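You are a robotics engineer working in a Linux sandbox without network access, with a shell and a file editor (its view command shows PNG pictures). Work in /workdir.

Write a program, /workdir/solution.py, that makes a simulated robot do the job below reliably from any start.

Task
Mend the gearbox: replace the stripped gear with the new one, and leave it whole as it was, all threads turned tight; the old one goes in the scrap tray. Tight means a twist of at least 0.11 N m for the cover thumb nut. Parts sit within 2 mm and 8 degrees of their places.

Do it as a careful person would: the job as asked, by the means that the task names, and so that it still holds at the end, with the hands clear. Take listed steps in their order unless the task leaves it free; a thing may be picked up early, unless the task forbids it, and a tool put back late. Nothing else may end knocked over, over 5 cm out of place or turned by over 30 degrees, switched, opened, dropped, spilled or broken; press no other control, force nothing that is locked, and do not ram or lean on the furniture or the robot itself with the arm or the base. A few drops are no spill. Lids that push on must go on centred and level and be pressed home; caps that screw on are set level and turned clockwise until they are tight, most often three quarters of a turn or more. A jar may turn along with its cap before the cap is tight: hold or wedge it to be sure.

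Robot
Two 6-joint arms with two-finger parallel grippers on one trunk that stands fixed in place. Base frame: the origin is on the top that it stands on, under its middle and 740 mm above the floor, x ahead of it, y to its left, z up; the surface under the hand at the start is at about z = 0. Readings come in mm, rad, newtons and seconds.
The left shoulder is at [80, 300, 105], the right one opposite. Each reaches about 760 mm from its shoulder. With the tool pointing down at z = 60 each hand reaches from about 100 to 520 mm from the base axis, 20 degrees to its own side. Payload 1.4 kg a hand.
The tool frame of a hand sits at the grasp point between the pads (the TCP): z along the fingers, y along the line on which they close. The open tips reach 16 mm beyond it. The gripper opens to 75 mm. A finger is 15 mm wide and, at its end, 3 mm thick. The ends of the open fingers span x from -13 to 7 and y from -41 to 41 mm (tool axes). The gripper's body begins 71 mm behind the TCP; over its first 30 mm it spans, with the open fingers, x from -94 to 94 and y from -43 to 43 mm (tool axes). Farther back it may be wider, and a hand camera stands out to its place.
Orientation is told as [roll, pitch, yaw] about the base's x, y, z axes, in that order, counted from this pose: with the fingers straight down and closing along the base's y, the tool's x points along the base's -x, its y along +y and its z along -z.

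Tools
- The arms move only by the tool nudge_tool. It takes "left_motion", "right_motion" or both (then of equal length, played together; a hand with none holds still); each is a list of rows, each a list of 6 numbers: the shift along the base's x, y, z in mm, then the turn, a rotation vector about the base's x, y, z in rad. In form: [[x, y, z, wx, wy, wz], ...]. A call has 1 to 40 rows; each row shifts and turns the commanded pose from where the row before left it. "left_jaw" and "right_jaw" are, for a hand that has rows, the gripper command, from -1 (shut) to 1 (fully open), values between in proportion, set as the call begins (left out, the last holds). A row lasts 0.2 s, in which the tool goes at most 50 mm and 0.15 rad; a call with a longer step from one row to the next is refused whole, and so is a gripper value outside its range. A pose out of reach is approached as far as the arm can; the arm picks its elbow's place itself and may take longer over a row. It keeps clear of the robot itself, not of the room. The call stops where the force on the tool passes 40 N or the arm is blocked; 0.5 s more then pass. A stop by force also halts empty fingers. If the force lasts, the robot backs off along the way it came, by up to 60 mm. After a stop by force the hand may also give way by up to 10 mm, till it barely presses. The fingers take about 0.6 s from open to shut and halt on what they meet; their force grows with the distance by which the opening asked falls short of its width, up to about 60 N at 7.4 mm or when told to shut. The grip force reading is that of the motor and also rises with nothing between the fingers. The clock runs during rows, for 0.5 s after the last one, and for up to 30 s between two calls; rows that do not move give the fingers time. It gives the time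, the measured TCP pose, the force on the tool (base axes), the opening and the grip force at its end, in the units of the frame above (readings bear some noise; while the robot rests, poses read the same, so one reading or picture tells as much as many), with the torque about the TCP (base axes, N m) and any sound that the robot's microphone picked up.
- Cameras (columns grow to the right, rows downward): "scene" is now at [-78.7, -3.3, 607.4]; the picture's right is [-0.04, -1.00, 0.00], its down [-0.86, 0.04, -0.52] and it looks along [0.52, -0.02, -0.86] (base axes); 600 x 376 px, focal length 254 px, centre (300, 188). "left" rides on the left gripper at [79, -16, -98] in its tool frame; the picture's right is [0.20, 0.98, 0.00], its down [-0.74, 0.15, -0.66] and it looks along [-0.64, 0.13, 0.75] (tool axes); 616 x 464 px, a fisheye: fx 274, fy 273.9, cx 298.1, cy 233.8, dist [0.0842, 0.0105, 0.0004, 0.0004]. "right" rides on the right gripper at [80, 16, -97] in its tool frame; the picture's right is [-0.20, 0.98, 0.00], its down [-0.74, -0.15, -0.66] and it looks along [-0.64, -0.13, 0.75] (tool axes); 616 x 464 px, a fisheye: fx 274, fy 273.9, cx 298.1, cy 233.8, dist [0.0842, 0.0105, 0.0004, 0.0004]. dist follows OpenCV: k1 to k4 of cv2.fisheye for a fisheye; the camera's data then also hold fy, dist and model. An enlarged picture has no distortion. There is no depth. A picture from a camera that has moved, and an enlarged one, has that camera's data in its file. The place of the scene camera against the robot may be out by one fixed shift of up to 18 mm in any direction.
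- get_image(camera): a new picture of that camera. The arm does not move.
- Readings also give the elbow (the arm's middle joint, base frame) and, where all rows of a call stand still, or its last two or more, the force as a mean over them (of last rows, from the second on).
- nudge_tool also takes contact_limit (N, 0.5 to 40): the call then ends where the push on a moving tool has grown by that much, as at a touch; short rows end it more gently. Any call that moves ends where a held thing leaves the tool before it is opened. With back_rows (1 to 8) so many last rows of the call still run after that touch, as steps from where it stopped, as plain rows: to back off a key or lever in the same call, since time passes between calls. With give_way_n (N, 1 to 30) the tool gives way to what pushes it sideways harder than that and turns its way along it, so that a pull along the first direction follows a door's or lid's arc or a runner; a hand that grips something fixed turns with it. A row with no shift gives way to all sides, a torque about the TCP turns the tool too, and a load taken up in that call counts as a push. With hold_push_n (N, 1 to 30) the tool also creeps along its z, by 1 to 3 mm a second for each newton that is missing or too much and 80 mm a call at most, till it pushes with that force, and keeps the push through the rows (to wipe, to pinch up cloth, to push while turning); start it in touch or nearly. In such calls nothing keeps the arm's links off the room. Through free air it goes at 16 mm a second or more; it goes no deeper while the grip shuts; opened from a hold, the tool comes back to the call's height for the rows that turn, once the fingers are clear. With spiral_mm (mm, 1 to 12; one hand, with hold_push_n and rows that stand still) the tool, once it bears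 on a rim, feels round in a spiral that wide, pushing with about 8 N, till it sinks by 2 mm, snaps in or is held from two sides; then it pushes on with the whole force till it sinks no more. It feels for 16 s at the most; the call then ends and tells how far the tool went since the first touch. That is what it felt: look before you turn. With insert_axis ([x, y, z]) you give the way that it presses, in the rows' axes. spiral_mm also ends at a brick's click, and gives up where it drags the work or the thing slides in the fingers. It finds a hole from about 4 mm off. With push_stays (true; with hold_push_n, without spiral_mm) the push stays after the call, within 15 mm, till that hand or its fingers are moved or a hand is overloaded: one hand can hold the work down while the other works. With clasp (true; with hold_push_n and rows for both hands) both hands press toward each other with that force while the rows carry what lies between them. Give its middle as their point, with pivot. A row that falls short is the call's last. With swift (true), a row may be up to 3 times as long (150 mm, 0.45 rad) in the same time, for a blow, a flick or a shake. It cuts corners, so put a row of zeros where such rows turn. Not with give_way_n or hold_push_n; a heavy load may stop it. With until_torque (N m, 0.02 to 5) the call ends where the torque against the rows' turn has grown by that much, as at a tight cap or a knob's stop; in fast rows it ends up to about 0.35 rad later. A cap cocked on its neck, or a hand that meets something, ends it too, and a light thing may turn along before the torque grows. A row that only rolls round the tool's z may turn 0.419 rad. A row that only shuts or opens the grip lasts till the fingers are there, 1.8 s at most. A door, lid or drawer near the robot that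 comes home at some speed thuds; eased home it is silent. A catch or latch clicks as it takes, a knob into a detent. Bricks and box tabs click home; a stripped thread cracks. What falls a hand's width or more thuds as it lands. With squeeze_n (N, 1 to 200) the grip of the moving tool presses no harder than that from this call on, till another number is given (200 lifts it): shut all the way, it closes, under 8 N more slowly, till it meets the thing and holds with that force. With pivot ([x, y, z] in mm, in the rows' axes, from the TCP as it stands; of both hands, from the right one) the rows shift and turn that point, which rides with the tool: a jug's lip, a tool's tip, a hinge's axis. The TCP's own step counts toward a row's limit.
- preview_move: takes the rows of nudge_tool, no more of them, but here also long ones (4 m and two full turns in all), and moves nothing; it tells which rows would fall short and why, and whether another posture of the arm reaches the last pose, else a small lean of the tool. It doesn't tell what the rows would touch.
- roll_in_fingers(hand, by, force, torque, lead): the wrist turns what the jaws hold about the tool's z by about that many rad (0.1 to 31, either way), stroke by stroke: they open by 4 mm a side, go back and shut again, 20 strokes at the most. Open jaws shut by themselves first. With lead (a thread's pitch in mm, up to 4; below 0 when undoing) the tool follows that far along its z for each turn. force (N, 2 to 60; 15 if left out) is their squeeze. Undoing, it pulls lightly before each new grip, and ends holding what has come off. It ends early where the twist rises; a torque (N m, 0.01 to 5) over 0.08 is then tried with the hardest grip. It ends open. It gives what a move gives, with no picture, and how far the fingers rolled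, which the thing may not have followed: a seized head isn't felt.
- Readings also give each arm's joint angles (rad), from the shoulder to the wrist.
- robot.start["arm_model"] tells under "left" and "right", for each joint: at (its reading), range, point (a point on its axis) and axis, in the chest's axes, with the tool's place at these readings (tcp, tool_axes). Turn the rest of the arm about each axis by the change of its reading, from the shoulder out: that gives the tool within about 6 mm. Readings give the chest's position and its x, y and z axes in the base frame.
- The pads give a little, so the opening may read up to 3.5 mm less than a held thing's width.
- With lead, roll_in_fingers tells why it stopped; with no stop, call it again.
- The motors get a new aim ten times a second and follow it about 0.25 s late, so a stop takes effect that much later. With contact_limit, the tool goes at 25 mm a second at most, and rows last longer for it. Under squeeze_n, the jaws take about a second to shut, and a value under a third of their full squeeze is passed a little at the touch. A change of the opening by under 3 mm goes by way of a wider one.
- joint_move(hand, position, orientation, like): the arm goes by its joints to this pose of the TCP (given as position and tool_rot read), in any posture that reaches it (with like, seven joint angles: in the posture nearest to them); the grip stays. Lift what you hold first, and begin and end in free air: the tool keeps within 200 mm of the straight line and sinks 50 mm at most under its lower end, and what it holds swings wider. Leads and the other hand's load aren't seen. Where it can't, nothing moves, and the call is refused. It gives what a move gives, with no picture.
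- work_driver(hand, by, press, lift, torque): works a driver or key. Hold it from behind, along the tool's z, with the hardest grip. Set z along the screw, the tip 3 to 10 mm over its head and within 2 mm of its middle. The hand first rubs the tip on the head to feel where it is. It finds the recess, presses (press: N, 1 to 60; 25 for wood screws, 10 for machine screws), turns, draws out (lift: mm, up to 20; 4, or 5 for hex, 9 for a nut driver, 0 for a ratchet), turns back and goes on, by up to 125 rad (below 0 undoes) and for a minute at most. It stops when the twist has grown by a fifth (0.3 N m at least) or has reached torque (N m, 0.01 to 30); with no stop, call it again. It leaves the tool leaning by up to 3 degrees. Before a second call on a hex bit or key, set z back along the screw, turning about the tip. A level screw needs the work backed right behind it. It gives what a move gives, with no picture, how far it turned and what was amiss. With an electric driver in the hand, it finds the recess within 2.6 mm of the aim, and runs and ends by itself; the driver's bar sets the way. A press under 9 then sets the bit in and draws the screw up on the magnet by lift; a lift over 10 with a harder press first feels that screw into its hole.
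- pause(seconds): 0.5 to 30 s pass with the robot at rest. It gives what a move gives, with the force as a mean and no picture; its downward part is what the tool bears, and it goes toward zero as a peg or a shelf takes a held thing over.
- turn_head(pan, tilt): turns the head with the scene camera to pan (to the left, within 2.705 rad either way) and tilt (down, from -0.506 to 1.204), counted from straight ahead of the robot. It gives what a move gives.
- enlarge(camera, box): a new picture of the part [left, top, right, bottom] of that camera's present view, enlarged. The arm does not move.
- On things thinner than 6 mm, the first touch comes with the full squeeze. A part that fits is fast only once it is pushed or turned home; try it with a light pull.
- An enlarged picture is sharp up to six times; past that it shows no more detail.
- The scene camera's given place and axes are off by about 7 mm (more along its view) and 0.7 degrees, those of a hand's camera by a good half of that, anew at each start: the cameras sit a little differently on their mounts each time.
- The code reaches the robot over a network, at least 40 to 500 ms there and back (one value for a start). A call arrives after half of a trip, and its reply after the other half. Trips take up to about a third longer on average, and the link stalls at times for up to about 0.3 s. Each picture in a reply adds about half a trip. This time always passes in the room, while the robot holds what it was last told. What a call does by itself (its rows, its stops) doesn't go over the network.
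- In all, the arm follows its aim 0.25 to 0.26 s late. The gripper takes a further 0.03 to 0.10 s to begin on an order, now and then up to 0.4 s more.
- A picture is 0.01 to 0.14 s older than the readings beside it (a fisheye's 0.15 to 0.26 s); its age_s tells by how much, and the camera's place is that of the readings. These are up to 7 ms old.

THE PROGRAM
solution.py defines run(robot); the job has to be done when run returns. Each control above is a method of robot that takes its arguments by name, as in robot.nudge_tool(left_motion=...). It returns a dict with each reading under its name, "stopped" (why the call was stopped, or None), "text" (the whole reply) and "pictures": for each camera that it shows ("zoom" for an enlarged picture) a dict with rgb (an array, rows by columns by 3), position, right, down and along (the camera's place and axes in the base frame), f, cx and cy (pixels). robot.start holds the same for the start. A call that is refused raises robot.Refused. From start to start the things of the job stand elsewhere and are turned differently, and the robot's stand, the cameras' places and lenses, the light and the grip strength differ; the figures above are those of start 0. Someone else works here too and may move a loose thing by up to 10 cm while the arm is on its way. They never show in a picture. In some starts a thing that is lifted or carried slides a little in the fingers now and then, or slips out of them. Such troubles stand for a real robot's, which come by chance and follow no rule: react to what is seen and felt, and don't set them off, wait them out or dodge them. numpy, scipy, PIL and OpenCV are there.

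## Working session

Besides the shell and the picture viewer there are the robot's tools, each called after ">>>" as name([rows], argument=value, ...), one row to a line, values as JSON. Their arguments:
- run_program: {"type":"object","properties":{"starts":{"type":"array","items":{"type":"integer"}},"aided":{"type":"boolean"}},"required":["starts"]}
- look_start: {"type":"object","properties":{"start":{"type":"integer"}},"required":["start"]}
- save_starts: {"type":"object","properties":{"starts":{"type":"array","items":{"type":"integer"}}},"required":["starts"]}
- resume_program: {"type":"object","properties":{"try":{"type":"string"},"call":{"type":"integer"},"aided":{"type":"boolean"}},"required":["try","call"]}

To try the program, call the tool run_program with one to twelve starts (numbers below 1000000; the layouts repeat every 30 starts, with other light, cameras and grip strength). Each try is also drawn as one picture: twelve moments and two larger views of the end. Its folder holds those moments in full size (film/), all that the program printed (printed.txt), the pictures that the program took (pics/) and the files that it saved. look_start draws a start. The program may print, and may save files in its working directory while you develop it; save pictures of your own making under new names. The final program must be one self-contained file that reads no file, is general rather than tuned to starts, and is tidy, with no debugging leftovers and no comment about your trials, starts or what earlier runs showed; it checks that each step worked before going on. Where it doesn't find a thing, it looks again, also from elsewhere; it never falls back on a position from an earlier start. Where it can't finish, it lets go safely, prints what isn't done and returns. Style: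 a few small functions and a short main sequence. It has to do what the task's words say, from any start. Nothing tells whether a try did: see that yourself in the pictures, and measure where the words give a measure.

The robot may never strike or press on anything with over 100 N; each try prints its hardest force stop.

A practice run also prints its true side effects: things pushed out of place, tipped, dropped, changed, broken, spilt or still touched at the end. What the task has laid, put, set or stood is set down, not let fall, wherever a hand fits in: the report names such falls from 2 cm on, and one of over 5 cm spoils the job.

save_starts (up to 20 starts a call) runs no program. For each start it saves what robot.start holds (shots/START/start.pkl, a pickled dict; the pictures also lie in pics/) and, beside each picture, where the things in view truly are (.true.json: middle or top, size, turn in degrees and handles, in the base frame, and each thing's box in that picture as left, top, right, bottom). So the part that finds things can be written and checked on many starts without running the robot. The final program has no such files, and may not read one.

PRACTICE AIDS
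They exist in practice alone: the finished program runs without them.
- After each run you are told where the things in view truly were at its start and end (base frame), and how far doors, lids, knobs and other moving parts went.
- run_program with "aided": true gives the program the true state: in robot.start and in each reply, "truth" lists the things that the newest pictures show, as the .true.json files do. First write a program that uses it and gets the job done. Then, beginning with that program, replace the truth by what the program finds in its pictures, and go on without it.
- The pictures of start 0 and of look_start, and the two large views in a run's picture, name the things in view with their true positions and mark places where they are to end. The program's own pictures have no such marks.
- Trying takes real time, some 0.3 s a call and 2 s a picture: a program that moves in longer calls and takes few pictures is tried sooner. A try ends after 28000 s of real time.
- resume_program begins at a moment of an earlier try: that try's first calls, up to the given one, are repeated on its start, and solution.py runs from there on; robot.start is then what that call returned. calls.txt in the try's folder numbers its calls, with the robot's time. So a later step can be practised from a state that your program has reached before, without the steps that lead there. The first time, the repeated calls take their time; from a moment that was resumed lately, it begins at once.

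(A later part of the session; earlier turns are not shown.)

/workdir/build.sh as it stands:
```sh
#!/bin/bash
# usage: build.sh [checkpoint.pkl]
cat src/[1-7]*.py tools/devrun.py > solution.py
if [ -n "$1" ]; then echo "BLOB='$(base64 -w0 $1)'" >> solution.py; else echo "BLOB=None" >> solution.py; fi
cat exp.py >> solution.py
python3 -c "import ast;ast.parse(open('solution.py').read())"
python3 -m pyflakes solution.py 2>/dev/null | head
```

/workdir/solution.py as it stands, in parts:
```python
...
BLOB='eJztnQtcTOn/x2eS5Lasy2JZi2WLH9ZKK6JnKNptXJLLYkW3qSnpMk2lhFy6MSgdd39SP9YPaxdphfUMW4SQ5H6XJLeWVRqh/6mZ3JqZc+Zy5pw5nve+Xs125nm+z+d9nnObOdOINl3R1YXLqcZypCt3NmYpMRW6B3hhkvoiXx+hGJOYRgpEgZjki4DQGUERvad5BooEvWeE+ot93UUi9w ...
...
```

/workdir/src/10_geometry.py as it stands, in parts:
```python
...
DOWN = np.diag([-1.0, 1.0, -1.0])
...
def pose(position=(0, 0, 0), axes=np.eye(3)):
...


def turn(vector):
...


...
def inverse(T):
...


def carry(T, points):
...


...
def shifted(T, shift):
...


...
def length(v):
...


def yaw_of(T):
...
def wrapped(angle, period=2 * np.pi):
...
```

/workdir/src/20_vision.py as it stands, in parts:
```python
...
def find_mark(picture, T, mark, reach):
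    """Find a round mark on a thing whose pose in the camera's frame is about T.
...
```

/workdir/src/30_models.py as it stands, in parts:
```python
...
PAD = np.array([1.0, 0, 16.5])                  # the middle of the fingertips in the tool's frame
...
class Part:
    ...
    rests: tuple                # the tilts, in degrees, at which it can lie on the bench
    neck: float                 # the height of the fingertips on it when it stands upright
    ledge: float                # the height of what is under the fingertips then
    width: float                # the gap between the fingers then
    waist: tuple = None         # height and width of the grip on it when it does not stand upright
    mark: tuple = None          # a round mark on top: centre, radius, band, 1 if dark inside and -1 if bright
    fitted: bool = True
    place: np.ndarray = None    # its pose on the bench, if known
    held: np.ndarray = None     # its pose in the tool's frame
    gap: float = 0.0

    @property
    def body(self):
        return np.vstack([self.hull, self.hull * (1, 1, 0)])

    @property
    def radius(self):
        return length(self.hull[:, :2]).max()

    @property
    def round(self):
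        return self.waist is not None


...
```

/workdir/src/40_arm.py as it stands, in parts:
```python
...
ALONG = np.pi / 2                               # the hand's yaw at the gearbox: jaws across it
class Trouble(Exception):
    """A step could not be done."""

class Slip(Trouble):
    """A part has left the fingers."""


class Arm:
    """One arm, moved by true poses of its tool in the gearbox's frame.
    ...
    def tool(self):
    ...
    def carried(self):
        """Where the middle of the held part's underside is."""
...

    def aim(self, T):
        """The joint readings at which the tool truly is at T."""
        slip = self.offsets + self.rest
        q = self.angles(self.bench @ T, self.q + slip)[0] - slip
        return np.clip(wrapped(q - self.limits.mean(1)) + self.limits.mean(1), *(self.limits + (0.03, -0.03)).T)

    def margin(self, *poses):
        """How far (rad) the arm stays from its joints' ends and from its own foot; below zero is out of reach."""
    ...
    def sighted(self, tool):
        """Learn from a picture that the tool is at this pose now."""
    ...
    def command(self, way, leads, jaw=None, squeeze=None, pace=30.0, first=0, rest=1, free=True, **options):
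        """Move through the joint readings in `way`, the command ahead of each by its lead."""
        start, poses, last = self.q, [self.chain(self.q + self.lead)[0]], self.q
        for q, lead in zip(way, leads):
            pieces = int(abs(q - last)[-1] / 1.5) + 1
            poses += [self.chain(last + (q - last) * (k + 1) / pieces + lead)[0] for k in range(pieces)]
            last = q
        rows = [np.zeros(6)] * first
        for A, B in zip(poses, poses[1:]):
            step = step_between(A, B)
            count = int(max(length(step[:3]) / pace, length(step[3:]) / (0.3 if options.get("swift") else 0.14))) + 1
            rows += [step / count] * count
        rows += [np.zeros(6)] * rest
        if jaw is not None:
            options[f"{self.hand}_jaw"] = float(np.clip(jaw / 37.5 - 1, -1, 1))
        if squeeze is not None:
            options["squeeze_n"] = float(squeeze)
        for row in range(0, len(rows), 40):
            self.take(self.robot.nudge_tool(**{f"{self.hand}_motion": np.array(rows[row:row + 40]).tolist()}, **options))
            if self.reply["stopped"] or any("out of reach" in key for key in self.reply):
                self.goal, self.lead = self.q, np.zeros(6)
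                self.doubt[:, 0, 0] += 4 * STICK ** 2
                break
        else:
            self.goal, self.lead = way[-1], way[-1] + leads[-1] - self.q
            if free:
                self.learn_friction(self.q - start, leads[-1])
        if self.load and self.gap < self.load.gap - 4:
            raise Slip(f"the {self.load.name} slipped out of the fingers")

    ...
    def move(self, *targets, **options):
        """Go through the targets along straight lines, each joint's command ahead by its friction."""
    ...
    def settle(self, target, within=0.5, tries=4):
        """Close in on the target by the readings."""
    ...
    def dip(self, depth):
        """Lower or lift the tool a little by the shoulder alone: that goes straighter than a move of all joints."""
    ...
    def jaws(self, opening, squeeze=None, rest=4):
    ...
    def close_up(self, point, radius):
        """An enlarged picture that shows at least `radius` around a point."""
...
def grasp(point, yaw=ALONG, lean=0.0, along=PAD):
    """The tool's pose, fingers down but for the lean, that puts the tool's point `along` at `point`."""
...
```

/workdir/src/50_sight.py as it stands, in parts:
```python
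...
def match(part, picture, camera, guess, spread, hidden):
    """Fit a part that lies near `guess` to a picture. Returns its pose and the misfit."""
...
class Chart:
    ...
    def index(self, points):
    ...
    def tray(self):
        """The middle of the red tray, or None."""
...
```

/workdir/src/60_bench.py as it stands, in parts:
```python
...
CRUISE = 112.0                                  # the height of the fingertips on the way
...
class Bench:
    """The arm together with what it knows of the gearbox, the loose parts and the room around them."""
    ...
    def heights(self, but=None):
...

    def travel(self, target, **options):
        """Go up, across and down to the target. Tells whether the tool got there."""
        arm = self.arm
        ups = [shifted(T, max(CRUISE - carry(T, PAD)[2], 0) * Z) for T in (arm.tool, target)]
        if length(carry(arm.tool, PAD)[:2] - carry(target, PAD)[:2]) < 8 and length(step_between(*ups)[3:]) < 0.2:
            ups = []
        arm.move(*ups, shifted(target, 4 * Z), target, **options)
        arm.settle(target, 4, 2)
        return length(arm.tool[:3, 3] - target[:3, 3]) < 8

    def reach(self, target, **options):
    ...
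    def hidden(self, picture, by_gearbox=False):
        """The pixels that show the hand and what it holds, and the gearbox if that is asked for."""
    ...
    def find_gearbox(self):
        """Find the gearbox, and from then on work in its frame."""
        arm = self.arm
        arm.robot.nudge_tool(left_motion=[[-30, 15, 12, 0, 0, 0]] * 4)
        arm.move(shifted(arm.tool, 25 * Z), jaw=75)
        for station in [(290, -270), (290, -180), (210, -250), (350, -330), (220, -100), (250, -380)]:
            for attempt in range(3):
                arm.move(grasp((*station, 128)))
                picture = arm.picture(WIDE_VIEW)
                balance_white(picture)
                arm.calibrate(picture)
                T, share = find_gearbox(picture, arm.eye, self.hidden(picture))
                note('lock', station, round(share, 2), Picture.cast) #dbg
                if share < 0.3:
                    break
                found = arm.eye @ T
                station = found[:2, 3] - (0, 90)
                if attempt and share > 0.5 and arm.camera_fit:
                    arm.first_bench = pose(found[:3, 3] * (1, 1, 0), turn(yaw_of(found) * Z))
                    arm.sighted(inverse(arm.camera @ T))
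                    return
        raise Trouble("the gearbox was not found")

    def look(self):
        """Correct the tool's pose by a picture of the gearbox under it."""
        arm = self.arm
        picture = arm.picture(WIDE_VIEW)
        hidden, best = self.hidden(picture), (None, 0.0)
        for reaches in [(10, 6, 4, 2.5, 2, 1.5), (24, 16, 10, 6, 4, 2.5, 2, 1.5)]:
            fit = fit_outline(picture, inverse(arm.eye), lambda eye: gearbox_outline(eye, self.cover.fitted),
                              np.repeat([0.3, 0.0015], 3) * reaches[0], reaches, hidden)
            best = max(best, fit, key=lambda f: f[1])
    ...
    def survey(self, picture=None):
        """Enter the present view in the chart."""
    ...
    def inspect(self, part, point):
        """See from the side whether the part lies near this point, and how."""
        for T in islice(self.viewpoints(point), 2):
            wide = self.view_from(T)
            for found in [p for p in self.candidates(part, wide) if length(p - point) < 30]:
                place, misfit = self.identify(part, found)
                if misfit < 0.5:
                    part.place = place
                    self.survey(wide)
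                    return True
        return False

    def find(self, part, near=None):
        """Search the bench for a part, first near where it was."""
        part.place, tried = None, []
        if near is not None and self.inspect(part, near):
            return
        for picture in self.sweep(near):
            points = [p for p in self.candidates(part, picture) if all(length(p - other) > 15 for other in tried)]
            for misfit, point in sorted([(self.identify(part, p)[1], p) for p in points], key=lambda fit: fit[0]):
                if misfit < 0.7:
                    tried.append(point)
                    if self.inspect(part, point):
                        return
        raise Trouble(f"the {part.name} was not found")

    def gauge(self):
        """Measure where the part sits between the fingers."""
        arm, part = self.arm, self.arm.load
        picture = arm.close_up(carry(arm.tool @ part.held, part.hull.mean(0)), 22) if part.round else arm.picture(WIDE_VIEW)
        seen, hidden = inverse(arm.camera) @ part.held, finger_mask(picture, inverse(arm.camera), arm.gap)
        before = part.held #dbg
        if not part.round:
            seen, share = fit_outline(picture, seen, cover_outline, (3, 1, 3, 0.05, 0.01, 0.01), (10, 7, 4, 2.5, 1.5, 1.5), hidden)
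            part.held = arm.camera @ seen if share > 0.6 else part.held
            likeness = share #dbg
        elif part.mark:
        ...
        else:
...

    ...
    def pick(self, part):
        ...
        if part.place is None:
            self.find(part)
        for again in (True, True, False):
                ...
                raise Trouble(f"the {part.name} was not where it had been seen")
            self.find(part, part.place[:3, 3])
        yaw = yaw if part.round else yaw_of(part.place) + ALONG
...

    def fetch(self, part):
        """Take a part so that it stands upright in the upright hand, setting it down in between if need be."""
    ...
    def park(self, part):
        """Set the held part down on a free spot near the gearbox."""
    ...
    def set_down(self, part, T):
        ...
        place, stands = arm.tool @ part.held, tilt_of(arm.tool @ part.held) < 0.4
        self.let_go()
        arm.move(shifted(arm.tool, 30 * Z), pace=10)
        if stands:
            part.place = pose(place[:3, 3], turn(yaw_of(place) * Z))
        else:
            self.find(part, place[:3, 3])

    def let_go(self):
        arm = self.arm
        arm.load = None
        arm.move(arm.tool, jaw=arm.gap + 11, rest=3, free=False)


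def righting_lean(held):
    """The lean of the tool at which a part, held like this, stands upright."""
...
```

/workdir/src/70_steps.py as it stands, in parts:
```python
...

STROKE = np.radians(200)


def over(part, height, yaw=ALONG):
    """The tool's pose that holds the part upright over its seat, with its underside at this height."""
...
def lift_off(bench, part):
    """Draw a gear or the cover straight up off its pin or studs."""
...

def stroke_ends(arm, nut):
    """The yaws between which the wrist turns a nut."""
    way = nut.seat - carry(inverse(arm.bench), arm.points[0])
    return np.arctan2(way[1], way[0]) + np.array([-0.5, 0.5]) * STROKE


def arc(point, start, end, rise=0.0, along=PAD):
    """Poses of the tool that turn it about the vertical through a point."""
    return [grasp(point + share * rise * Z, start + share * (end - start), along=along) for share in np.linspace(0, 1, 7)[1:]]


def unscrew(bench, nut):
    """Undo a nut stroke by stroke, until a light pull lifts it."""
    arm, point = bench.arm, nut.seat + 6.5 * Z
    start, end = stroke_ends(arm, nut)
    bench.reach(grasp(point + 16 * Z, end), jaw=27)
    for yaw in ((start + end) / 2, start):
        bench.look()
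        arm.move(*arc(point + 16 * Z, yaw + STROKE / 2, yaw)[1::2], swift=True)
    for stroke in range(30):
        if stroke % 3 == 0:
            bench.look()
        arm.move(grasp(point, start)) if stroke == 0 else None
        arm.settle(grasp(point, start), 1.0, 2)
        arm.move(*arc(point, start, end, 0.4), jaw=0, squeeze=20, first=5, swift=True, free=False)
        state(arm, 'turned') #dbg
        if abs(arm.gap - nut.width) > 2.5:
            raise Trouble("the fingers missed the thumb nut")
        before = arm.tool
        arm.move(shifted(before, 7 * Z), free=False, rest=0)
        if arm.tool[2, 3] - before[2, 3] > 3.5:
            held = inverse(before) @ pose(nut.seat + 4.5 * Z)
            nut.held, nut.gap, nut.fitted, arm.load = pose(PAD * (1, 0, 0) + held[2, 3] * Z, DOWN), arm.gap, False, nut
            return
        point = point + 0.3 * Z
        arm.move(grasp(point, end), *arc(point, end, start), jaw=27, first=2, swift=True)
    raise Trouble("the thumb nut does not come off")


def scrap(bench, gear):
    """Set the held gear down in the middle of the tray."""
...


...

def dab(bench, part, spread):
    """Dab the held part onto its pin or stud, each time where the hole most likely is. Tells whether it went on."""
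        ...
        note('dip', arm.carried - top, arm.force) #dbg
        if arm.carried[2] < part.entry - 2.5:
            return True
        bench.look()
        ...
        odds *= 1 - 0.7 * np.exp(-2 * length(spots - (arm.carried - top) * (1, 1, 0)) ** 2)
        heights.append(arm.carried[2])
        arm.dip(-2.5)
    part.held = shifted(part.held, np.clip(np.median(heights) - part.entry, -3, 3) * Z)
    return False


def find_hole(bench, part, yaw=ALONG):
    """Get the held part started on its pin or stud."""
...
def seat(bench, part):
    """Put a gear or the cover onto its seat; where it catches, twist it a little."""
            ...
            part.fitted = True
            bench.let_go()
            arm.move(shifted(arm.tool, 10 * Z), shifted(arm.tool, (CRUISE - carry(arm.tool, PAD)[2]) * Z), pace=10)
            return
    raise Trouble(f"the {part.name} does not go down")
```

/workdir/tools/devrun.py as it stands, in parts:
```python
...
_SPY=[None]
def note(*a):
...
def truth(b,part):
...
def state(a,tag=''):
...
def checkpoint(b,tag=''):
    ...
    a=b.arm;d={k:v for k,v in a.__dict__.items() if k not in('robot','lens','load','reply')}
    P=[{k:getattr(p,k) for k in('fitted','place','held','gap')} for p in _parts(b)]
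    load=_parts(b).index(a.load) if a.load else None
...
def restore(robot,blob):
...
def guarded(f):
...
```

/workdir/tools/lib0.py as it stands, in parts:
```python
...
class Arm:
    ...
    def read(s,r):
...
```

>>> resume_program(try="027_start21", call=398, aided=true)

```text
start 21: the program ran to its end; ended at 918 s after 112 calls; force stops 0; side effects: none; picture: runs/028_start21/film.png
truly, at the start (base frame, mm): new gear middle [251.0, -220.0, 7.0], turned 30.0 degrees; steel output gear middle [337.0, -228.0, 73.0], turned -90.0 degrees; gear cover middle [337.0, -208.0, 64.0], turned -90.0 degrees; cover thumb nut middle [337.0, -166.0, 87.0], turned -90.0 degrees; cover thumb nut middle [337.0, -250.0, 87.0], turned -90.0 degrees; scrap tray top [280.0, -356.0, 4.0], turned -39.0 degrees; white signal plug middle [415.0, 279.0, 5.0], turned -90.0 degrees; red signal plug middle [415.0, 325.0, 5.0], turned -90.0 degrees; white signal plug middle [415.0, 235.0, 5.0], turned -90.0 degrees; white signal lead middle [314.0, 257.0, 2.0]; yellow signal plug middle [415.0, 189.0, 5.0], turned -90.0 degrees; scrap tray middle [280.0, -356.0, 11.0], turned -39.0 degrees; yellow signal plug middle [415.0, 145.0, 5.0], turned -90.0 degrees; yellow signal lead middle [314.0, 167.0, 2.0]; servo leaflet middle [590.0, -117.0, 133.0], turned -95.0 degrees; wiring chart middle [646.0, 392.0, 133.0], turned -90.0 degrees
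truly, at the end (base frame, mm): steel output gear middle [337.0, -228.0, 73.0], turned -87.0 degrees; gear cover middle [337.0, -208.0, 64.0], turned -90.0 degrees; cover thumb nut middle [238.0, -273.0, 7.0], turned -97.0 degrees; cover thumb nut middle [337.0, -250.0, 87.0], turned -147.0 degrees; stripped gear middle [281.0, -355.0, 11.0], turned -72.0 degrees; scrap tray top [281.0, -356.0, 4.0], turned -39.0 degrees; scrap tray middle [281.0, -356.0, 11.0], turned -39.0 degrees; white signal lead middle [314.0, 257.0, 2.0]; red signal plug middle [415.0, 325.0, 5.0], turned -90.0 degrees; white signal plug middle [415.0, 279.0, 5.0], turned -90.0 degrees; spare gear block middle [397.0, -48.0, 12.0], turned -90.0 degrees; white signal plug middle [415.0, 235.0, 5.0], turned -90.0 degrees; yellow signal lead middle [314.0, 167.0, 2.0]; yellow signal plug middle [415.0, 189.0, 5.0], turned -90.0 degrees; servo leaflet middle [590.0, -117.0, 133.0], turned -95.0 degrees; yellow signal plug middle [415.0, 145.0, 5.0], turned -90.0 degrees
```

```bash
cd /workdir && grep -v '\] look' runs/028*/notes.txt | cut -c1-400
```

```text
[402] [([82.0, 96.0], 140.0)]
[404] CHECKPOINT before stroke t 727.6 real 19:06:59
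[413] stroke 0 
 [[ 0.09  0.13  0.08  0.03  0.03  0.08  0.11  0.07]
 [ 0.7   0.85  0.68  0.64  0.8   0.82  1.21  0.69]
 [14.2  14.2  14.1  14.1  14.1  14.1  14.1  14.1 ]
 [16.1  15.7  16.7  16.2  16.9  16.3  15.7  16.  ]]
[415] [([81.0, 95.0], -65.0)]
[415] CHECKPOINT before stroke t 748.7 real 19:07:39
[424] stroke 1 
 [[ 0.09  0.08  0.08  0.08  0.13  0.1   0.1   0.11]
 [ 0.49  0.62  0.66  0.62  0.92  0.61  0.51  0.62]
 [14.9  14.8  14.8  14.8  14.8  14.9  14.9  14.8 ]
 [16.5  16.3  16.3  16.9  16.4  16.4  16.5  16.6 ]]
[426] [([81.0, 95.0], 101.0)]
[428] CHECKPOINT before stroke t 776.0 real 19:08:22
[437] stroke 2 
 [[ 0.11  0.11  0.11  0.08  0.1   0.09  0.1   0.18]
 [ 0.69  0.58  0.78  0.72  0.99  0.94  0.95  1.29]
 [15.   15.   15.   15.   15.   15.   15.1  14.9 ]
 [16.1  16.6  16.5  16.6  15.5  16.8  16.2  17.6 ]]
[439] [([80.0, 94.0], -94.0)]
[439] CHECKPOINT before stroke t 797.1 real 19:08:52
[448] stroke 3 
 [[ 0.16  0.11  0.16  0.07  0.24  0.15  0.09  0.18]
 [ 1.73  0.95  1.69  1.15  1.66  1.42  1.69  1.73]
 [14.6  14.6  14.9  14.5  14.8  14.4  15.2  14.4 ]
 [19.1  19.   19.6  17.3  20.5  16.4  21.1  16.8 ]]
[450] [([80.0, 94.0], -109.0)]
[451] CHECKPOINT before stroke t 820.8 real 19:09:28
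[460] stroke 4 
 [[ 0.17  0.08  0.2   0.09  0.19  0.07  0.18  0.22]
 [ 1.63  1.25  1.54  0.75  1.35  0.64  1.43  0.77]
 [14.4  15.   14.9  14.7  15.   14.1  14.7  14.1 ]
 [16.7  18.9  18.   17.2  19.5  16.4  20.9  16.2 ]]
[462] [([80.0, 94.0], -111.0)]
[463] CHECKPOINT before stroke t 844.1 real 19:10:04
[472] stroke 5 
 [[ 0.08  0.1   0.1   0.1   0.06  0.07  0.13  0.14]
 [ 0.92  1.1   1.35  1.31  0.55  0.87  1.48  1.16]
 [15.3  15.2  15.2  15.   15.1  14.5  14.4  15.1 ]
 [13.4  12.8  12.   12.4  10.8   9.2   8.3  11.8 ]]
[474] [([80.0, 94.0], -112.0)]
[476] CHECKPOINT before stroke t 864.7 real 19:10:35
[485] stroke 6 
 [[ 0.14  0.2   0.17  0.13  0.11  0.07  0.2   0.27]
 [ 1.2   1.54  1.39  1.02  1.18  0.85  1.79  2.07]
 [14.9  14.9  14.8  14.9  14.4  14.1  14.   14.1 ]
 [26.6  26.8  25.6  26.8  25.9  26.   25.8  26.7 ]]
[487] [([80.0, 94.0], -117.0)]
[487] CHECKPOINT before stroke t 883.2 real 19:11:06
[496] stroke 7 
 [[ 0.21  0.24  0.41  0.29  0.22  0.18  0.11  0.2 ]
 [ 1.77  1.84  2.27  1.79  1.86  1.71  0.9   1.65]
 [14.9  14.9  15.   15.   14.9  14.6  14.1  13.6 ]
 [38.9  39.3  38.7  38.6  39.3  38.2  35.8  55.4 ]]
[498] [([80.0, 94.0], -122.0)]
[498] CHECKPOINT before stroke t 902.8 real 19:11:39
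[507] stroke 8 
 [[ 0.2   0.28  0.22  0.26  0.24  0.34  0.4   0.43]
 [ 1.48  1.98  1.99  1.94  2.16  2.42  2.84  2.92]
 [14.4  14.4  14.4  14.4  14.4  14.5  14.5  14.5 ]
 [55.   54.6  54.7  55.9  55.4  54.8  54.8  54.9 ]]
[510] [([80.0, 94.0], -147.0)]
[510] END t None real 19:12:08
```

```bash
cd /workdir && python3 - <<'EOF'
p='src/70_steps.py';s=open(p).read()
a=s.index('def stroke_ends(');b=s.index('def scrap(')
s=s[:a]+'''def stroke_ends(arm, nut):
    """The yaws between which the wrist turns a nut, counterclockwise."""
    way = nut.seat - carry(inverse(arm.bench), arm.points[0])
    return np.arctan2(way[1], way[0]) + np.array([-0.5, 0.5]) * STROKE


def arc(point, start, end, along=PAD):
    """Poses of the tool that turn it about the vertical through a point."""
    return [grasp(point, yaw, along=along) for yaw in np.linspace(start, end, 7)[1:]]


def strokes(bench, nut, sense, squeeze, **options):
    """Turn a nut on its stud, counterclockwise if `sense` is 1. Yields the yaw after each stroke, still gripping."""
    arm, point = bench.arm, nut.seat + 7 * Z
    start, end = stroke_ends(arm, nut)[::sense]
    bench.reach(grasp(point + 16 * Z, end), jaw=NUT_OPENING)
    for yaw, further in [(end, (start + end) / 2), ((start + end) / 2, start)]:
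        bench.look()
        arm.move(*arc(point + 16 * Z, yaw, further)[1::2], swift=True)
    bench.look()
    arm.move(grasp(point, start))
    for stroke in range(1, 25):
        arm.settle(grasp(point, start), 1.0, 2)
        arm.move(*arc(point, start, end), jaw=0, squeeze=squeeze, first=5, swift=True, free=False, **options)
        state(arm, 'turned') #dbg
        if abs(arm.gap - nut.width) > 2.5:
            raise Trouble("the fingers missed the thumb nut")
        yield
        yaw = (start + end) / 2 + wrapped(yaw_of(arm.tool) - (start + end) / 2)
        arm.move(grasp(point, yaw), *arc(point, yaw, start), jaw=NUT_OPENING, first=2, swift=True)
        if stroke % 3 == 0:
            bench.look()


def comes_up(arm):
    """Pull lightly, and tell whether the tool rises."""
    before = arm.tool[2, 3]
    arm.dip(-7)
    note('pull', round(arm.tool[2, 3] - before, 2)) #dbg
    return arm.tool[2, 3] - before > 3.2


def unscrew(bench, nut):
    """Undo a nut until a light pull lifts it."""
    arm = bench.arm
    for _ in strokes(bench, nut, 1, 40):
        held = inverse(arm.tool) @ pose(nut.seat + 4.3 * Z)
        if comes_up(arm):
            nut.held, nut.gap, nut.fitted, arm.load = pose(PAD * X + held[2, 3] * Z, DOWN), arm.gap, False, nut
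            return
    raise Trouble("the thumb nut does not come off")


def tighten(arm, nut, idle):
    """Turn the gripped nut on in small steps. Tells whether it came tight; `idle` is the twist of the wrist alone."""
    start, twists = arm.tool, [0.0]
    arm.jaws(0, 200, rest=2)
    for angle in np.radians(np.arange(5, 75, 5)):
        T = pose(nut.seat, turn(-angle * Z)) @ pose(-nut.seat) @ start
        if arm.margin(T) < 0.04:
            break
        arm.move(T, free=False)
        twists.append(arm.torque[2] - idle)
        note('twist', np.degrees(angle).round(), round(twists[-1], 2), np.degrees(arm.lead[5]).round(2), arm.gap) #dbg
        if min(twists[-2:]) > TIGHT or twists[-1] > 1.6 * TIGHT:
            return True
    return False


def screw_down(bench, nut):
    """Run a started nut down its stud and tighten it."""
    arm, idle = bench.arm, []
    for _ in strokes(bench, nut, -1, 30, until_torque=0.1):
        if not arm.reply["stopped"] and len(idle) < 14:
            idle.append(arm.torque[2])
        elif tighten(arm, nut, np.median(idle + [0.08])):
            return bench.let_go()
    raise Trouble("the thumb nut does not come tight")


'''+s[b:]
s=s.replace('STROKE = np.radians(200)\n','''STROKE = np.radians(200)
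NUT_OPENING = 27.0
TIGHT = 0.18                                    # N m; the job asks for 0.11, and the readings are coarse
''')
s=s.replace('''def dab(bench, part, spread):''','''def thread_takes(arm, nut):
    """Turn the nut, pressed onto its stud, by one stroke. Tells whether it then holds against a light pull."""
    first, last = stroke_ends(arm, nut)
    point = nut.seat * (1, 1, 0) + (arm.carried[2] - 4) * Z
    arm.move(*arc(point, last, first, nut.held[:3, 3]), free=False)
    if not comes_up(arm):
        return True
    arm.move(*arc(point + 10 * Z, first, last, nut.held[:3, 3]), swift=True)
    return False


def dab(bench, part, spread):''')
s=s.replace('''        heights.append(arm.carried[2])
        arm.dip(-2.5)
''','''        heights.append(arm.carried[2])
        if part not in bench.nuts:
            arm.dip(-2.5)
        elif thread_takes(arm, part):
            return True
''')
s=s.replace('''        if arm.carried[2] < part.entry - 2.5:
            return True''','''        if arm.carried[2] < part.entry - 2.5 and part not in bench.nuts:
            return True''')
s=s.replace('''            bench.let_go()
            arm.move(shifted(arm.tool, 10 * Z), shifted(arm.tool, (CRUISE - carry(arm.tool, PAD)[2]) * Z), pace=10)
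            return
''','''            return bench.let_go()
''')
s+='''

def remove(bench, part):
    """Take a part off the gearbox and lay it on the bench."""
    if part.fitted:
        (unscrew if part in bench.nuts else lift_off)(bench, part)
    if bench.arm.load:
        bench.park(part)
    if part.place is None:
        bench.find(part)


def discard(bench, gear):
    """Take the stripped gear off and put it in the scrap tray."""
    if gear.fitted:
        lift_off(bench, gear)
    if not bench.arm.load:
        bench.fetch(gear)
    scrap(bench, gear)


def fit(bench, part):
    """Fetch a gear or the cover and put it in its place."""
    if not part.fitted:
        bench.fetch(part)
        seat(bench, part)


def fasten(bench, nut):
    """Fetch a nut, start it on its stud and screw it tight."""
    if not nut.fitted:
        bench.fetch(nut)
        find_hole(bench, nut, stroke_ends(bench.arm, nut)[1])
        nut.fitted = True
        bench.let_go()
    screw_down(bench, nut)


def recover(bench, part):
    """After a trouble: get the hand clear and empty, and see whether the part is in its place."""
    arm = bench.arm
    if arm.load and not arm.holds:
        part.seen, part.place, arm.load = arm.carried, None, None
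    if arm.load:
        bench.rise()
        bench.survey()
        part.fitted = False
        return bench.park(part)
    bench.let_go()
    if part.place is None:
        part.fitted = bench.sits(part)


def persist(bench, step, part):
    """Do a step, and take it up again after each trouble."""
    trouble = None
    for _ in range(6):
        try:
            if trouble:
                recover(bench, part)
            return step(bench, part)
        except (Trouble, bench.arm.robot.Refused) as error:
            trouble = error
            note('TROUBLE', step.__name__, error, truth(bench, part)) #dbg
    raise Trouble(trouble)
'''
open(p,'w').write(s)

p='src/40_arm.py';s=open(p).read()
s=s.replace('''class Slip(Trouble):
    """A part has left the fingers."""


''','')
s=s.replace('''        if self.load and self.gap < self.load.gap - 4:
            raise Slip(f"the {self.load.name} slipped out of the fingers")''','''        if self.load and not self.holds:
            raise Trouble(f"the {self.load.name} slipped out of the fingers")''')
s=s.replace('''    def aim(self, T):''','''    @property
    def holds(self):
        return self.gap > self.load.gap - 4

    def aim(self, T):''')
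open(p,'w').write(s)

p='src/30_models.py';s=open(p).read()
s=s.replace('''    held: np.ndarray = None ''','''    seen: np.ndarray = None     # where it last was, if it is lost
    held: np.ndarray = None ''')
open(p,'w').write(s)

p='src/60_bench.py';s=open(p).read()
s=s.replace('''    def let_go(self):
        arm = self.arm
        arm.load = None
        arm.move(arm.tool, jaw=arm.gap + 11, rest=3, free=False)
''','''    def let_go(self):
        """Open the fingers a little and draw them straight up."""
        arm = self.arm
        arm.load = None
        arm.move(arm.tool, jaw=arm.gap + 11, rest=3, free=False)
        self.rise()
''')
s=s.replace('''        self.let_go()
        arm.move(shifted(arm.tool, 30 * Z), pace=10)
''','''        self.let_go()
''')
s=s.replace('''    def travel(self, target''','''    def rise(self):
        """Go straight up to the height for travelling, slowly at first."""
        start = self.arm.tool
        height = max(CRUISE - carry(start, PAD)[2], 10)
        self.arm.move(*[shifted(start, h * Z) for h in (5, 12, 22, 36) if h < height], shifted(start, height * Z))

    def travel(self, target''')
s=s.replace('''    def find(self, part, near=None):
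        """Search the bench for a part, first near where it was."""
        part.place, tried = None, []
''','''    def find(self, part):
        """Search the bench for a part, first near where it was."""
        near = part.seen if part.place is None else part.place[:3, 3]
        part.place, part.seen, tried = None, near, []
''')
s=s.replace('self.find(part, part.place[:3, 3])','self.find(part)')
s=s.replace('''        if stands:
            part.place = pose(place[:3, 3], turn(yaw_of(place) * Z))
        else:
            self.find(part, place[:3, 3])
''','''        part.place = pose(place[:3, 3], turn(yaw_of(place) * Z))
        if not stands:
            self.find(part)
''')
s=s.replace('''    def gauge(self):''','''    def sits(self, part):
        """Look whether the part is in its place on the gearbox."""
        arm = self.arm
        self.reach(grasp(part.seat * (1, 1, 0) + CRUISE * Z), jaw=75)
        self.look()
        picture = arm.close_up(part.seat + part.hull.mean(0), 25)
        note('SITS?', part.name, truth(self, part)) #dbg
        if part.colour == "brass":
            place, misfit = match(part, picture, arm.eye, pose(part.seat), (1, 1, 3, 0.02, 0.02, 0.1), self.hidden(picture))
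            note('sits', place[:3, 3] - part.seat, misfit) #dbg
            return misfit < 0.7 and length((place[:3, 3] - part.seat) * (1, 1, 0.3)) < 3
        shift, likeness = find_mark(picture, inverse(arm.eye) @ pose(part.seat), part.mark, 4)
        note('sits', shift, likeness) #dbg
        return likeness > 0.7 and length(shift) < 2

    def gauge(self):''')
open(p,'w').write(s)
EOF
cat > exp.py <<'EOF'
def tn(): return [(t['foot_top_z'],t['yaw']) for t in _SPY[0].truth if t['name']=='cover thumb nut' and t['centre'][2]>50]
@guarded
def run(robot):
    b=restore(robot,BLOB);a=b.arm
    nut=b.nuts[0];nut.fitted=True;b.let_go()
    note(b.sits(nut),b.sits(b.cover),b.sits(b.nuts[1]))
    screw_down(b,nut);b.look();note(tn());checkpoint(b,'tight')
    start,end=stroke_ends(a,nut);point=nut.seat+7*Z
    b.reach(grasp(point+12*Z,end),jaw=27);b.look();a.move(grasp(point,end));a.settle(grasp(point,end));a.jaws(0,200,rest=2);tq=[]
    for yaw in end-np.radians(np.arange(5,150,7)):
        a.move(grasp(point,yaw),free=False);tq.append((a.torque[2],np.degrees(a.lead[5]),a.gap))
    note(np.array(tq).T);b.let_go();b.look();note(tn())
EOF
./build.sh runs/026_start21/cp349.pkl
```

```text
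(no output)
```

>>> resume_program(try="026_start21", call=349, aided=true)

```text
start 21: the program ran to its end; ended at 823 s after 92 calls; force stops 0; side effects: none; picture: runs/029_start21/film.png
truly, at the start (base frame, mm): new gear middle [251.0, -220.0, 7.0], turned 30.0 degrees; steel output gear middle [337.0, -228.0, 73.0], turned -90.0 degrees; gear cover middle [337.0, -208.0, 64.0], turned -90.0 degrees; cover thumb nut middle [337.0, -166.0, 87.0], turned -90.0 degrees; cover thumb nut middle [337.0, -250.0, 87.0], turned -90.0 degrees; scrap tray top [280.0, -356.0, 4.0], turned -39.0 degrees; white signal plug middle [415.0, 279.0, 5.0], turned -90.0 degrees; red signal plug middle [415.0, 325.0, 5.0], turned -90.0 degrees; white signal plug middle [415.0, 235.0, 5.0], turned -90.0 degrees; white signal lead middle [314.0, 257.0, 2.0]; yellow signal plug middle [415.0, 189.0, 5.0], turned -90.0 degrees; scrap tray middle [280.0, -356.0, 11.0], turned -39.0 degrees; yellow signal plug middle [415.0, 145.0, 5.0], turned -90.0 degrees; yellow signal lead middle [314.0, 167.0, 2.0]; servo leaflet middle [590.0, -117.0, 133.0], turned -95.0 degrees; wiring chart middle [646.0, 392.0, 133.0], turned -90.0 degrees
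truly, at the end (base frame, mm): steel output gear middle [337.0, -228.0, 73.0], turned -87.0 degrees; gear cover middle [337.0, -208.0, 64.0], turned -90.0 degrees; cover thumb nut middle [238.0, -273.0, 7.0], turned -97.0 degrees; cover thumb nut middle [337.0, -250.0, 87.0], turned -176.0 degrees; stripped gear middle [281.0, -355.0, 11.0], turned -72.0 degrees; scrap tray top [281.0, -356.0, 4.0], turned -39.0 degrees; scrap tray middle [281.0, -356.0, 11.0], turned -39.0 degrees; white signal lead middle [314.0, 257.0, 2.0]; red signal plug middle [415.0, 325.0, 5.0], turned -90.0 degrees; white signal plug middle [415.0, 279.0, 5.0], turned -90.0 degrees; white signal plug middle [415.0, 235.0, 5.0], turned -90.0 degrees; spare gear block middle [397.0, -48.0, 12.0], turned -90.0 degrees; yellow signal lead middle [314.0, 167.0, 2.0]; yellow signal plug middle [415.0, 189.0, 5.0], turned -90.0 degrees; servo leaflet middle [590.0, -117.0, 133.0], turned -95.0 degrees; yellow signal plug middle [415.0, 145.0, 5.0], turned -90.0 degrees
```

```bash
cd /workdir && grep -v '\] look' runs/029*/notes.txt | cut -c1-300
```

```text
[354] SITS? thumb nut TRUE [-99 -65   7]t0 [  0 -42  91]t0
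[354] sits [0.73 1.08 3.72] 0.3235404205814225
[357] SITS? cover TRUE [ 0  0 64]t0
[357] sits [0. 0. 0.] 0.7682451976965551
[360] SITS? thumb nut TRUE [-99 -65   7]t0 [  0 -42  91]t0
[360] sits [0. 0. 0.] inf
[360] True True False
[370] turned t 647.1 p [  0.09 -44.78 104.36] rpy [ -0.4  -0.5 -90. ] F [3.3 0.  0.8] T [ 0.04 -0.04  0.05] gap 14.3
[372] turned t 657.7 p [  0.4  -44.89 103.28] rpy [ -0.   -0.6 -89.6] F [ 4.8  2.3 -0.2] T [-0.09  0.04  0.07] gap 14.9
[374] turned t 669.0 p [  0.19 -44.86 104.26] rpy [ -0.2  -0.9 -89.7] F [ 3.2 -0.8  1.6] T [-0.05 -0.08  0.08] gap 13.9
[377] turned t 681.8 p [  0.62 -45.32 103.56] rpy [ -0.1  -0.5 -90.2] F [5.2 1.3 1.5] T [-0.14  0.09  0.06] gap 14.8
[380] turned t 695.1 p [  0.74 -46.41 102.33] rpy [ -0.3  -1.2 -89.8] F [1.9 0.3 1.5] T [-0.11 -0.13  0.07] gap 13.8
[383] turned t 707.9 p [  0.62 -44.46 103.34] rpy [ -0.3  -1.1 -90.2] F [4.  0.5 1.9] T [-0.18  0.17  0.08] gap 15.0
[388] turned t 722.9 p [  0.52 -44.67 102.14] rpy [ -1.2  -0.9 -89.8] F [ 3.2 -1.2  1. ] T [0.   0.05 0.14] gap 13.9
[391] turned t 734.8 p [  0.51 -43.99 102.73] rpy [ -0.2  -0.4 -89.8] F [ 3.5  0.4 -0.1] T [-0.03 -0.02  0.1 ] gap 14.9
[393] turned t 746.7 p [  0.51 -44.99 102.3 ] rpy [ -0.5  -0.6 -90.1] F [4.3 0.8 0.6] T [-0.11 -0.05  0.08] gap 14.1
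[397] turned t 759.3 p [  0.21 -43.1  103.31] rpy [ -0.3  -0.3 -88.6] F [3.  0.9 1.2] T [-0.03 -0.16  0.18] gap 14.4
[400]    !! stopped in row 8 (right hand): the torque grew by the amount asked; the commanded pose is now the measured one {'stopped in row 8 (right hand)': 'the torque grew by the amount asked; the commanded pose is now the measured one'}
[400] turned t 768.2 p [  0.43 -43.18 105.13] rpy [ 1.1  0.5 91.7] F [4.  1.7 1.3] T [-0.09 -0.01 -0.1 ] gap 13.9
[402] twist 5.0 0.1 2.03 13.4
[403] twist 10.0 0.16 2.46 13.4
[404] twist 15.0 0.17 2.41 13.4
[405] twist 20.0 0.24 2.75 13.4
[406] twist 25.0 0.22 2.88 13.4
[409] [([80.0, 94.0], -131.0)]
[409] CHECKPOINT tight t 779.1 real 19:20:58
[438] [[ 0.3   0.38  0.39  0.41  0.62  0.54  0.65  0.43  0.37  0.27  0.2   0.37  0.65  0.57  0.48  0.38  0.34  0.2   0.38  0.6   0.55]
 [ 2.27  3.08  2.77  3.21  3.67  3.42  3.78  3.42  3.18  2.35  1.78  2.41  4.02  3.89  3.34  2.93  2.08  1.48  2.69  4.18  3.84]
 [14.4  14.4  14.4  14.5  14.5  14.5  14.5  14.6  14.6  14.6  13.7  13.8  13.9  14.3  14.8  14.8  14.6  14.   13.7  14.   14.4 ]]
[441] [([80.0, 94.0], -176.0)]
[441] END t None real 19:22:03
```

```bash
cd /workdir && python3 - <<'EOF'
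p='src/70_steps.py';s=open(p).read()
a=s.index('def strokes(');b=s.index('def scrap(')
s=s[:a]+'''def strokes(bench, nut, sense):
    """Set the open fingers round a nut for stroke after stroke, counterclockwise if `sense` is 1. Yields its yaws."""
    arm, point = bench.arm, nut.seat + NUT_GRIP
    start, end = stroke_ends(arm, nut)[::sense]
    middle = (start + end) / 2
    bench.reach(grasp(point + 16 * Z, end), jaw=NUT_OPENING)
    for yaws in [(end, middle), (middle, start)]:
        bench.look()
        arm.move(*arc(point + 16 * Z, *yaws)[1::2], swift=True)
    bench.look()
    arm.move(grasp(point, start))
    for stroke in range(1, 25):
        arm.settle(grasp(point, start), 1.0, 2)
        yield start, end
        yaw = middle + wrapped(yaw_of(arm.tool) - middle)
        arm.move(grasp(point, yaw), *arc(point, yaw, start), jaw=NUT_OPENING, first=2, swift=True)
        if stroke % 3 == 0:
            bench.look()


def wind(arm, nut, start, end, squeeze, **options):
    """Grip a nut on its stud and turn it."""
    arm.move(*arc(nut.seat + NUT_GRIP, start, end), jaw=0, squeeze=squeeze, first=5, swift=True, free=False, **options)
    state(arm, 'turned') #dbg
    if abs(arm.gap - nut.width) > 2.5:
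        raise Trouble("the fingers missed the thumb nut")


def comes_up(arm):
    """Pull lightly, and tell whether the tool rises."""
    before = arm.tool[2, 3]
    arm.dip(-7)
    note('pull', round(arm.tool[2, 3] - before, 2)) #dbg
    return arm.tool[2, 3] - before > 3.2


def unscrew(bench, nut):
    """Undo a nut until a light pull lifts it."""
    arm = bench.arm
    for start, end in strokes(bench, nut, 1):
        wind(arm, nut, start, end, 40)
        held = inverse(arm.tool) @ pose(nut.seat + 4.3 * Z)
        if comes_up(arm):
            nut.held, nut.gap, nut.fitted, arm.load = pose(PAD * X + held[2, 3] * Z, DOWN), arm.gap, False, nut
            return
    raise Trouble("the thumb nut does not come off")


def tighten(arm, nut, start, idle):
    """Turn a nut on in small steps. Tells whether it came tight; `idle` is the twist that the wrist reads anyway."""
    arm.jaws(0, 200, rest=2)
    twists = [0.0]
    for angle in np.radians(np.arange(5, 100, 5)):
        arm.move(grasp(nut.seat + NUT_GRIP, start - angle), free=False)
        twists.append(arm.torque[2] - idle)
        note('twist', np.degrees(angle).round(), round(twists[-1], 2), np.degrees(arm.lead[5]).round(2), arm.gap) #dbg
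        if min(twists[-2:]) > TIGHT or twists[-1] > 1.6 * TIGHT:
            return abs(arm.gap - nut.width) < 2.5
    return False


def screw_down(bench, nut):
    """Run a started nut down its stud until it is snug, and tighten it."""
    arm, idle, snug = bench.arm, [0.08], False
    for start, end in strokes(bench, nut, -1):
        if snug and tighten(arm, nut, start, np.median(idle)):
            return bench.let_go()
        if snug:
            snug = False
            continue
        wind(arm, nut, start, end, 30, until_torque=0.1)
        idle += [] if arm.reply["stopped"] else [arm.torque[2]]
        snug = bool(arm.reply["stopped"]) or len(idle) > 13
    raise Trouble("the thumb nut does not come tight")


'''+s[b:]
s=s.replace('NUT_OPENING = 27.0\nTIGHT = 0.18 ','NUT_GRIP, NUT_OPENING = 7 * Z, 27.0\nTIGHT = 0.21 ')
open(p,'w').write(s)
p='src/60_bench.py';s=open(p).read()
s=s.replace('''        shift, likeness = find_mark(picture, inverse(arm.eye) @ pose(part.seat), part.mark, 4)''','''        if not part.mark:
            return part.fitted
        shift, likeness = find_mark(picture, inverse(arm.eye) @ pose(part.seat), part.mark, 4)''')
s=s.replace('return likeness > 0.7 and length(shift) < 2','return likeness > 0.6 and length(shift) < 2')
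s=s.replace('''                    arm.sighted(inverse(arm.camera @ T))
                    return
        raise Trouble("the gearbox was not found")
''','''                    arm.sighted(inverse(arm.camera @ T))
                    return self.look_round()
        raise Trouble("the gearbox was not found")

    def look_round(self):
        """Chart the bench around the gearbox."""
        self.survey()
        for yaw in (0.3, ALONG):
            self.travel(grasp(CRUISE * Z, yaw))
            self.look()
            self.survey()
''')
s=s.replace('''                if misfit < 0.5:
                    part.place = place''','''                if misfit < 0.4:
                    part.place = place''')
open(p,'w').write(s)
open('src/80_main.py','w').write('''

def withdraw(bench):
    """Let go, if need be after laying down what is held, and take the hand clear."""
    arm = bench.arm
    try:
        if arm.load:
            recover(bench, arm.load)
    except (Trouble, arm.robot.Refused) as trouble:
        print(f"Could not lay the part down: {trouble}")
    arm.load = None
    bench.travel(shifted(inverse(arm.bench) @ arm.home, 30 * Z))


def run(robot):
    bench = Bench(robot)
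    steps = [(remove, part) for part in (*bench.nuts, bench.cover, bench.output)] + [(discard, bench.old)]
    steps += [(fit, part) for part in (bench.new, bench.output, bench.cover)] + [(fasten, nut) for nut in bench.nuts]
    try:
        bench.find_gearbox()
        while steps:
            persist(bench, *steps[0])
            checkpoint(bench, f'{steps[0][0].__name__} {steps[0][1].name}') #dbg
            steps.pop(0)
        print("The gearbox is mended.")
    except (Trouble, robot.Refused) as trouble:
        print(f"Stopped: {trouble}. Not done:", ", ".join(f"{step.__name__} the {part.name}" for step, part in steps))
        note('FAILED', trouble) #dbg
    withdraw(bench)
''')
EOF
sed -i 's/src\/\[1-7\]/src\/[1-8]/' build.sh; sed -i "s/('fitted','place','held','gap')/('fitted','place','held','gap','seen')/" tools/devrun.py
cat > exp.py <<'EOF'
run=guarded(run)
EOF
cp exp.py tools/exp_main.py; ./build.sh
```

```text
(no output)
```

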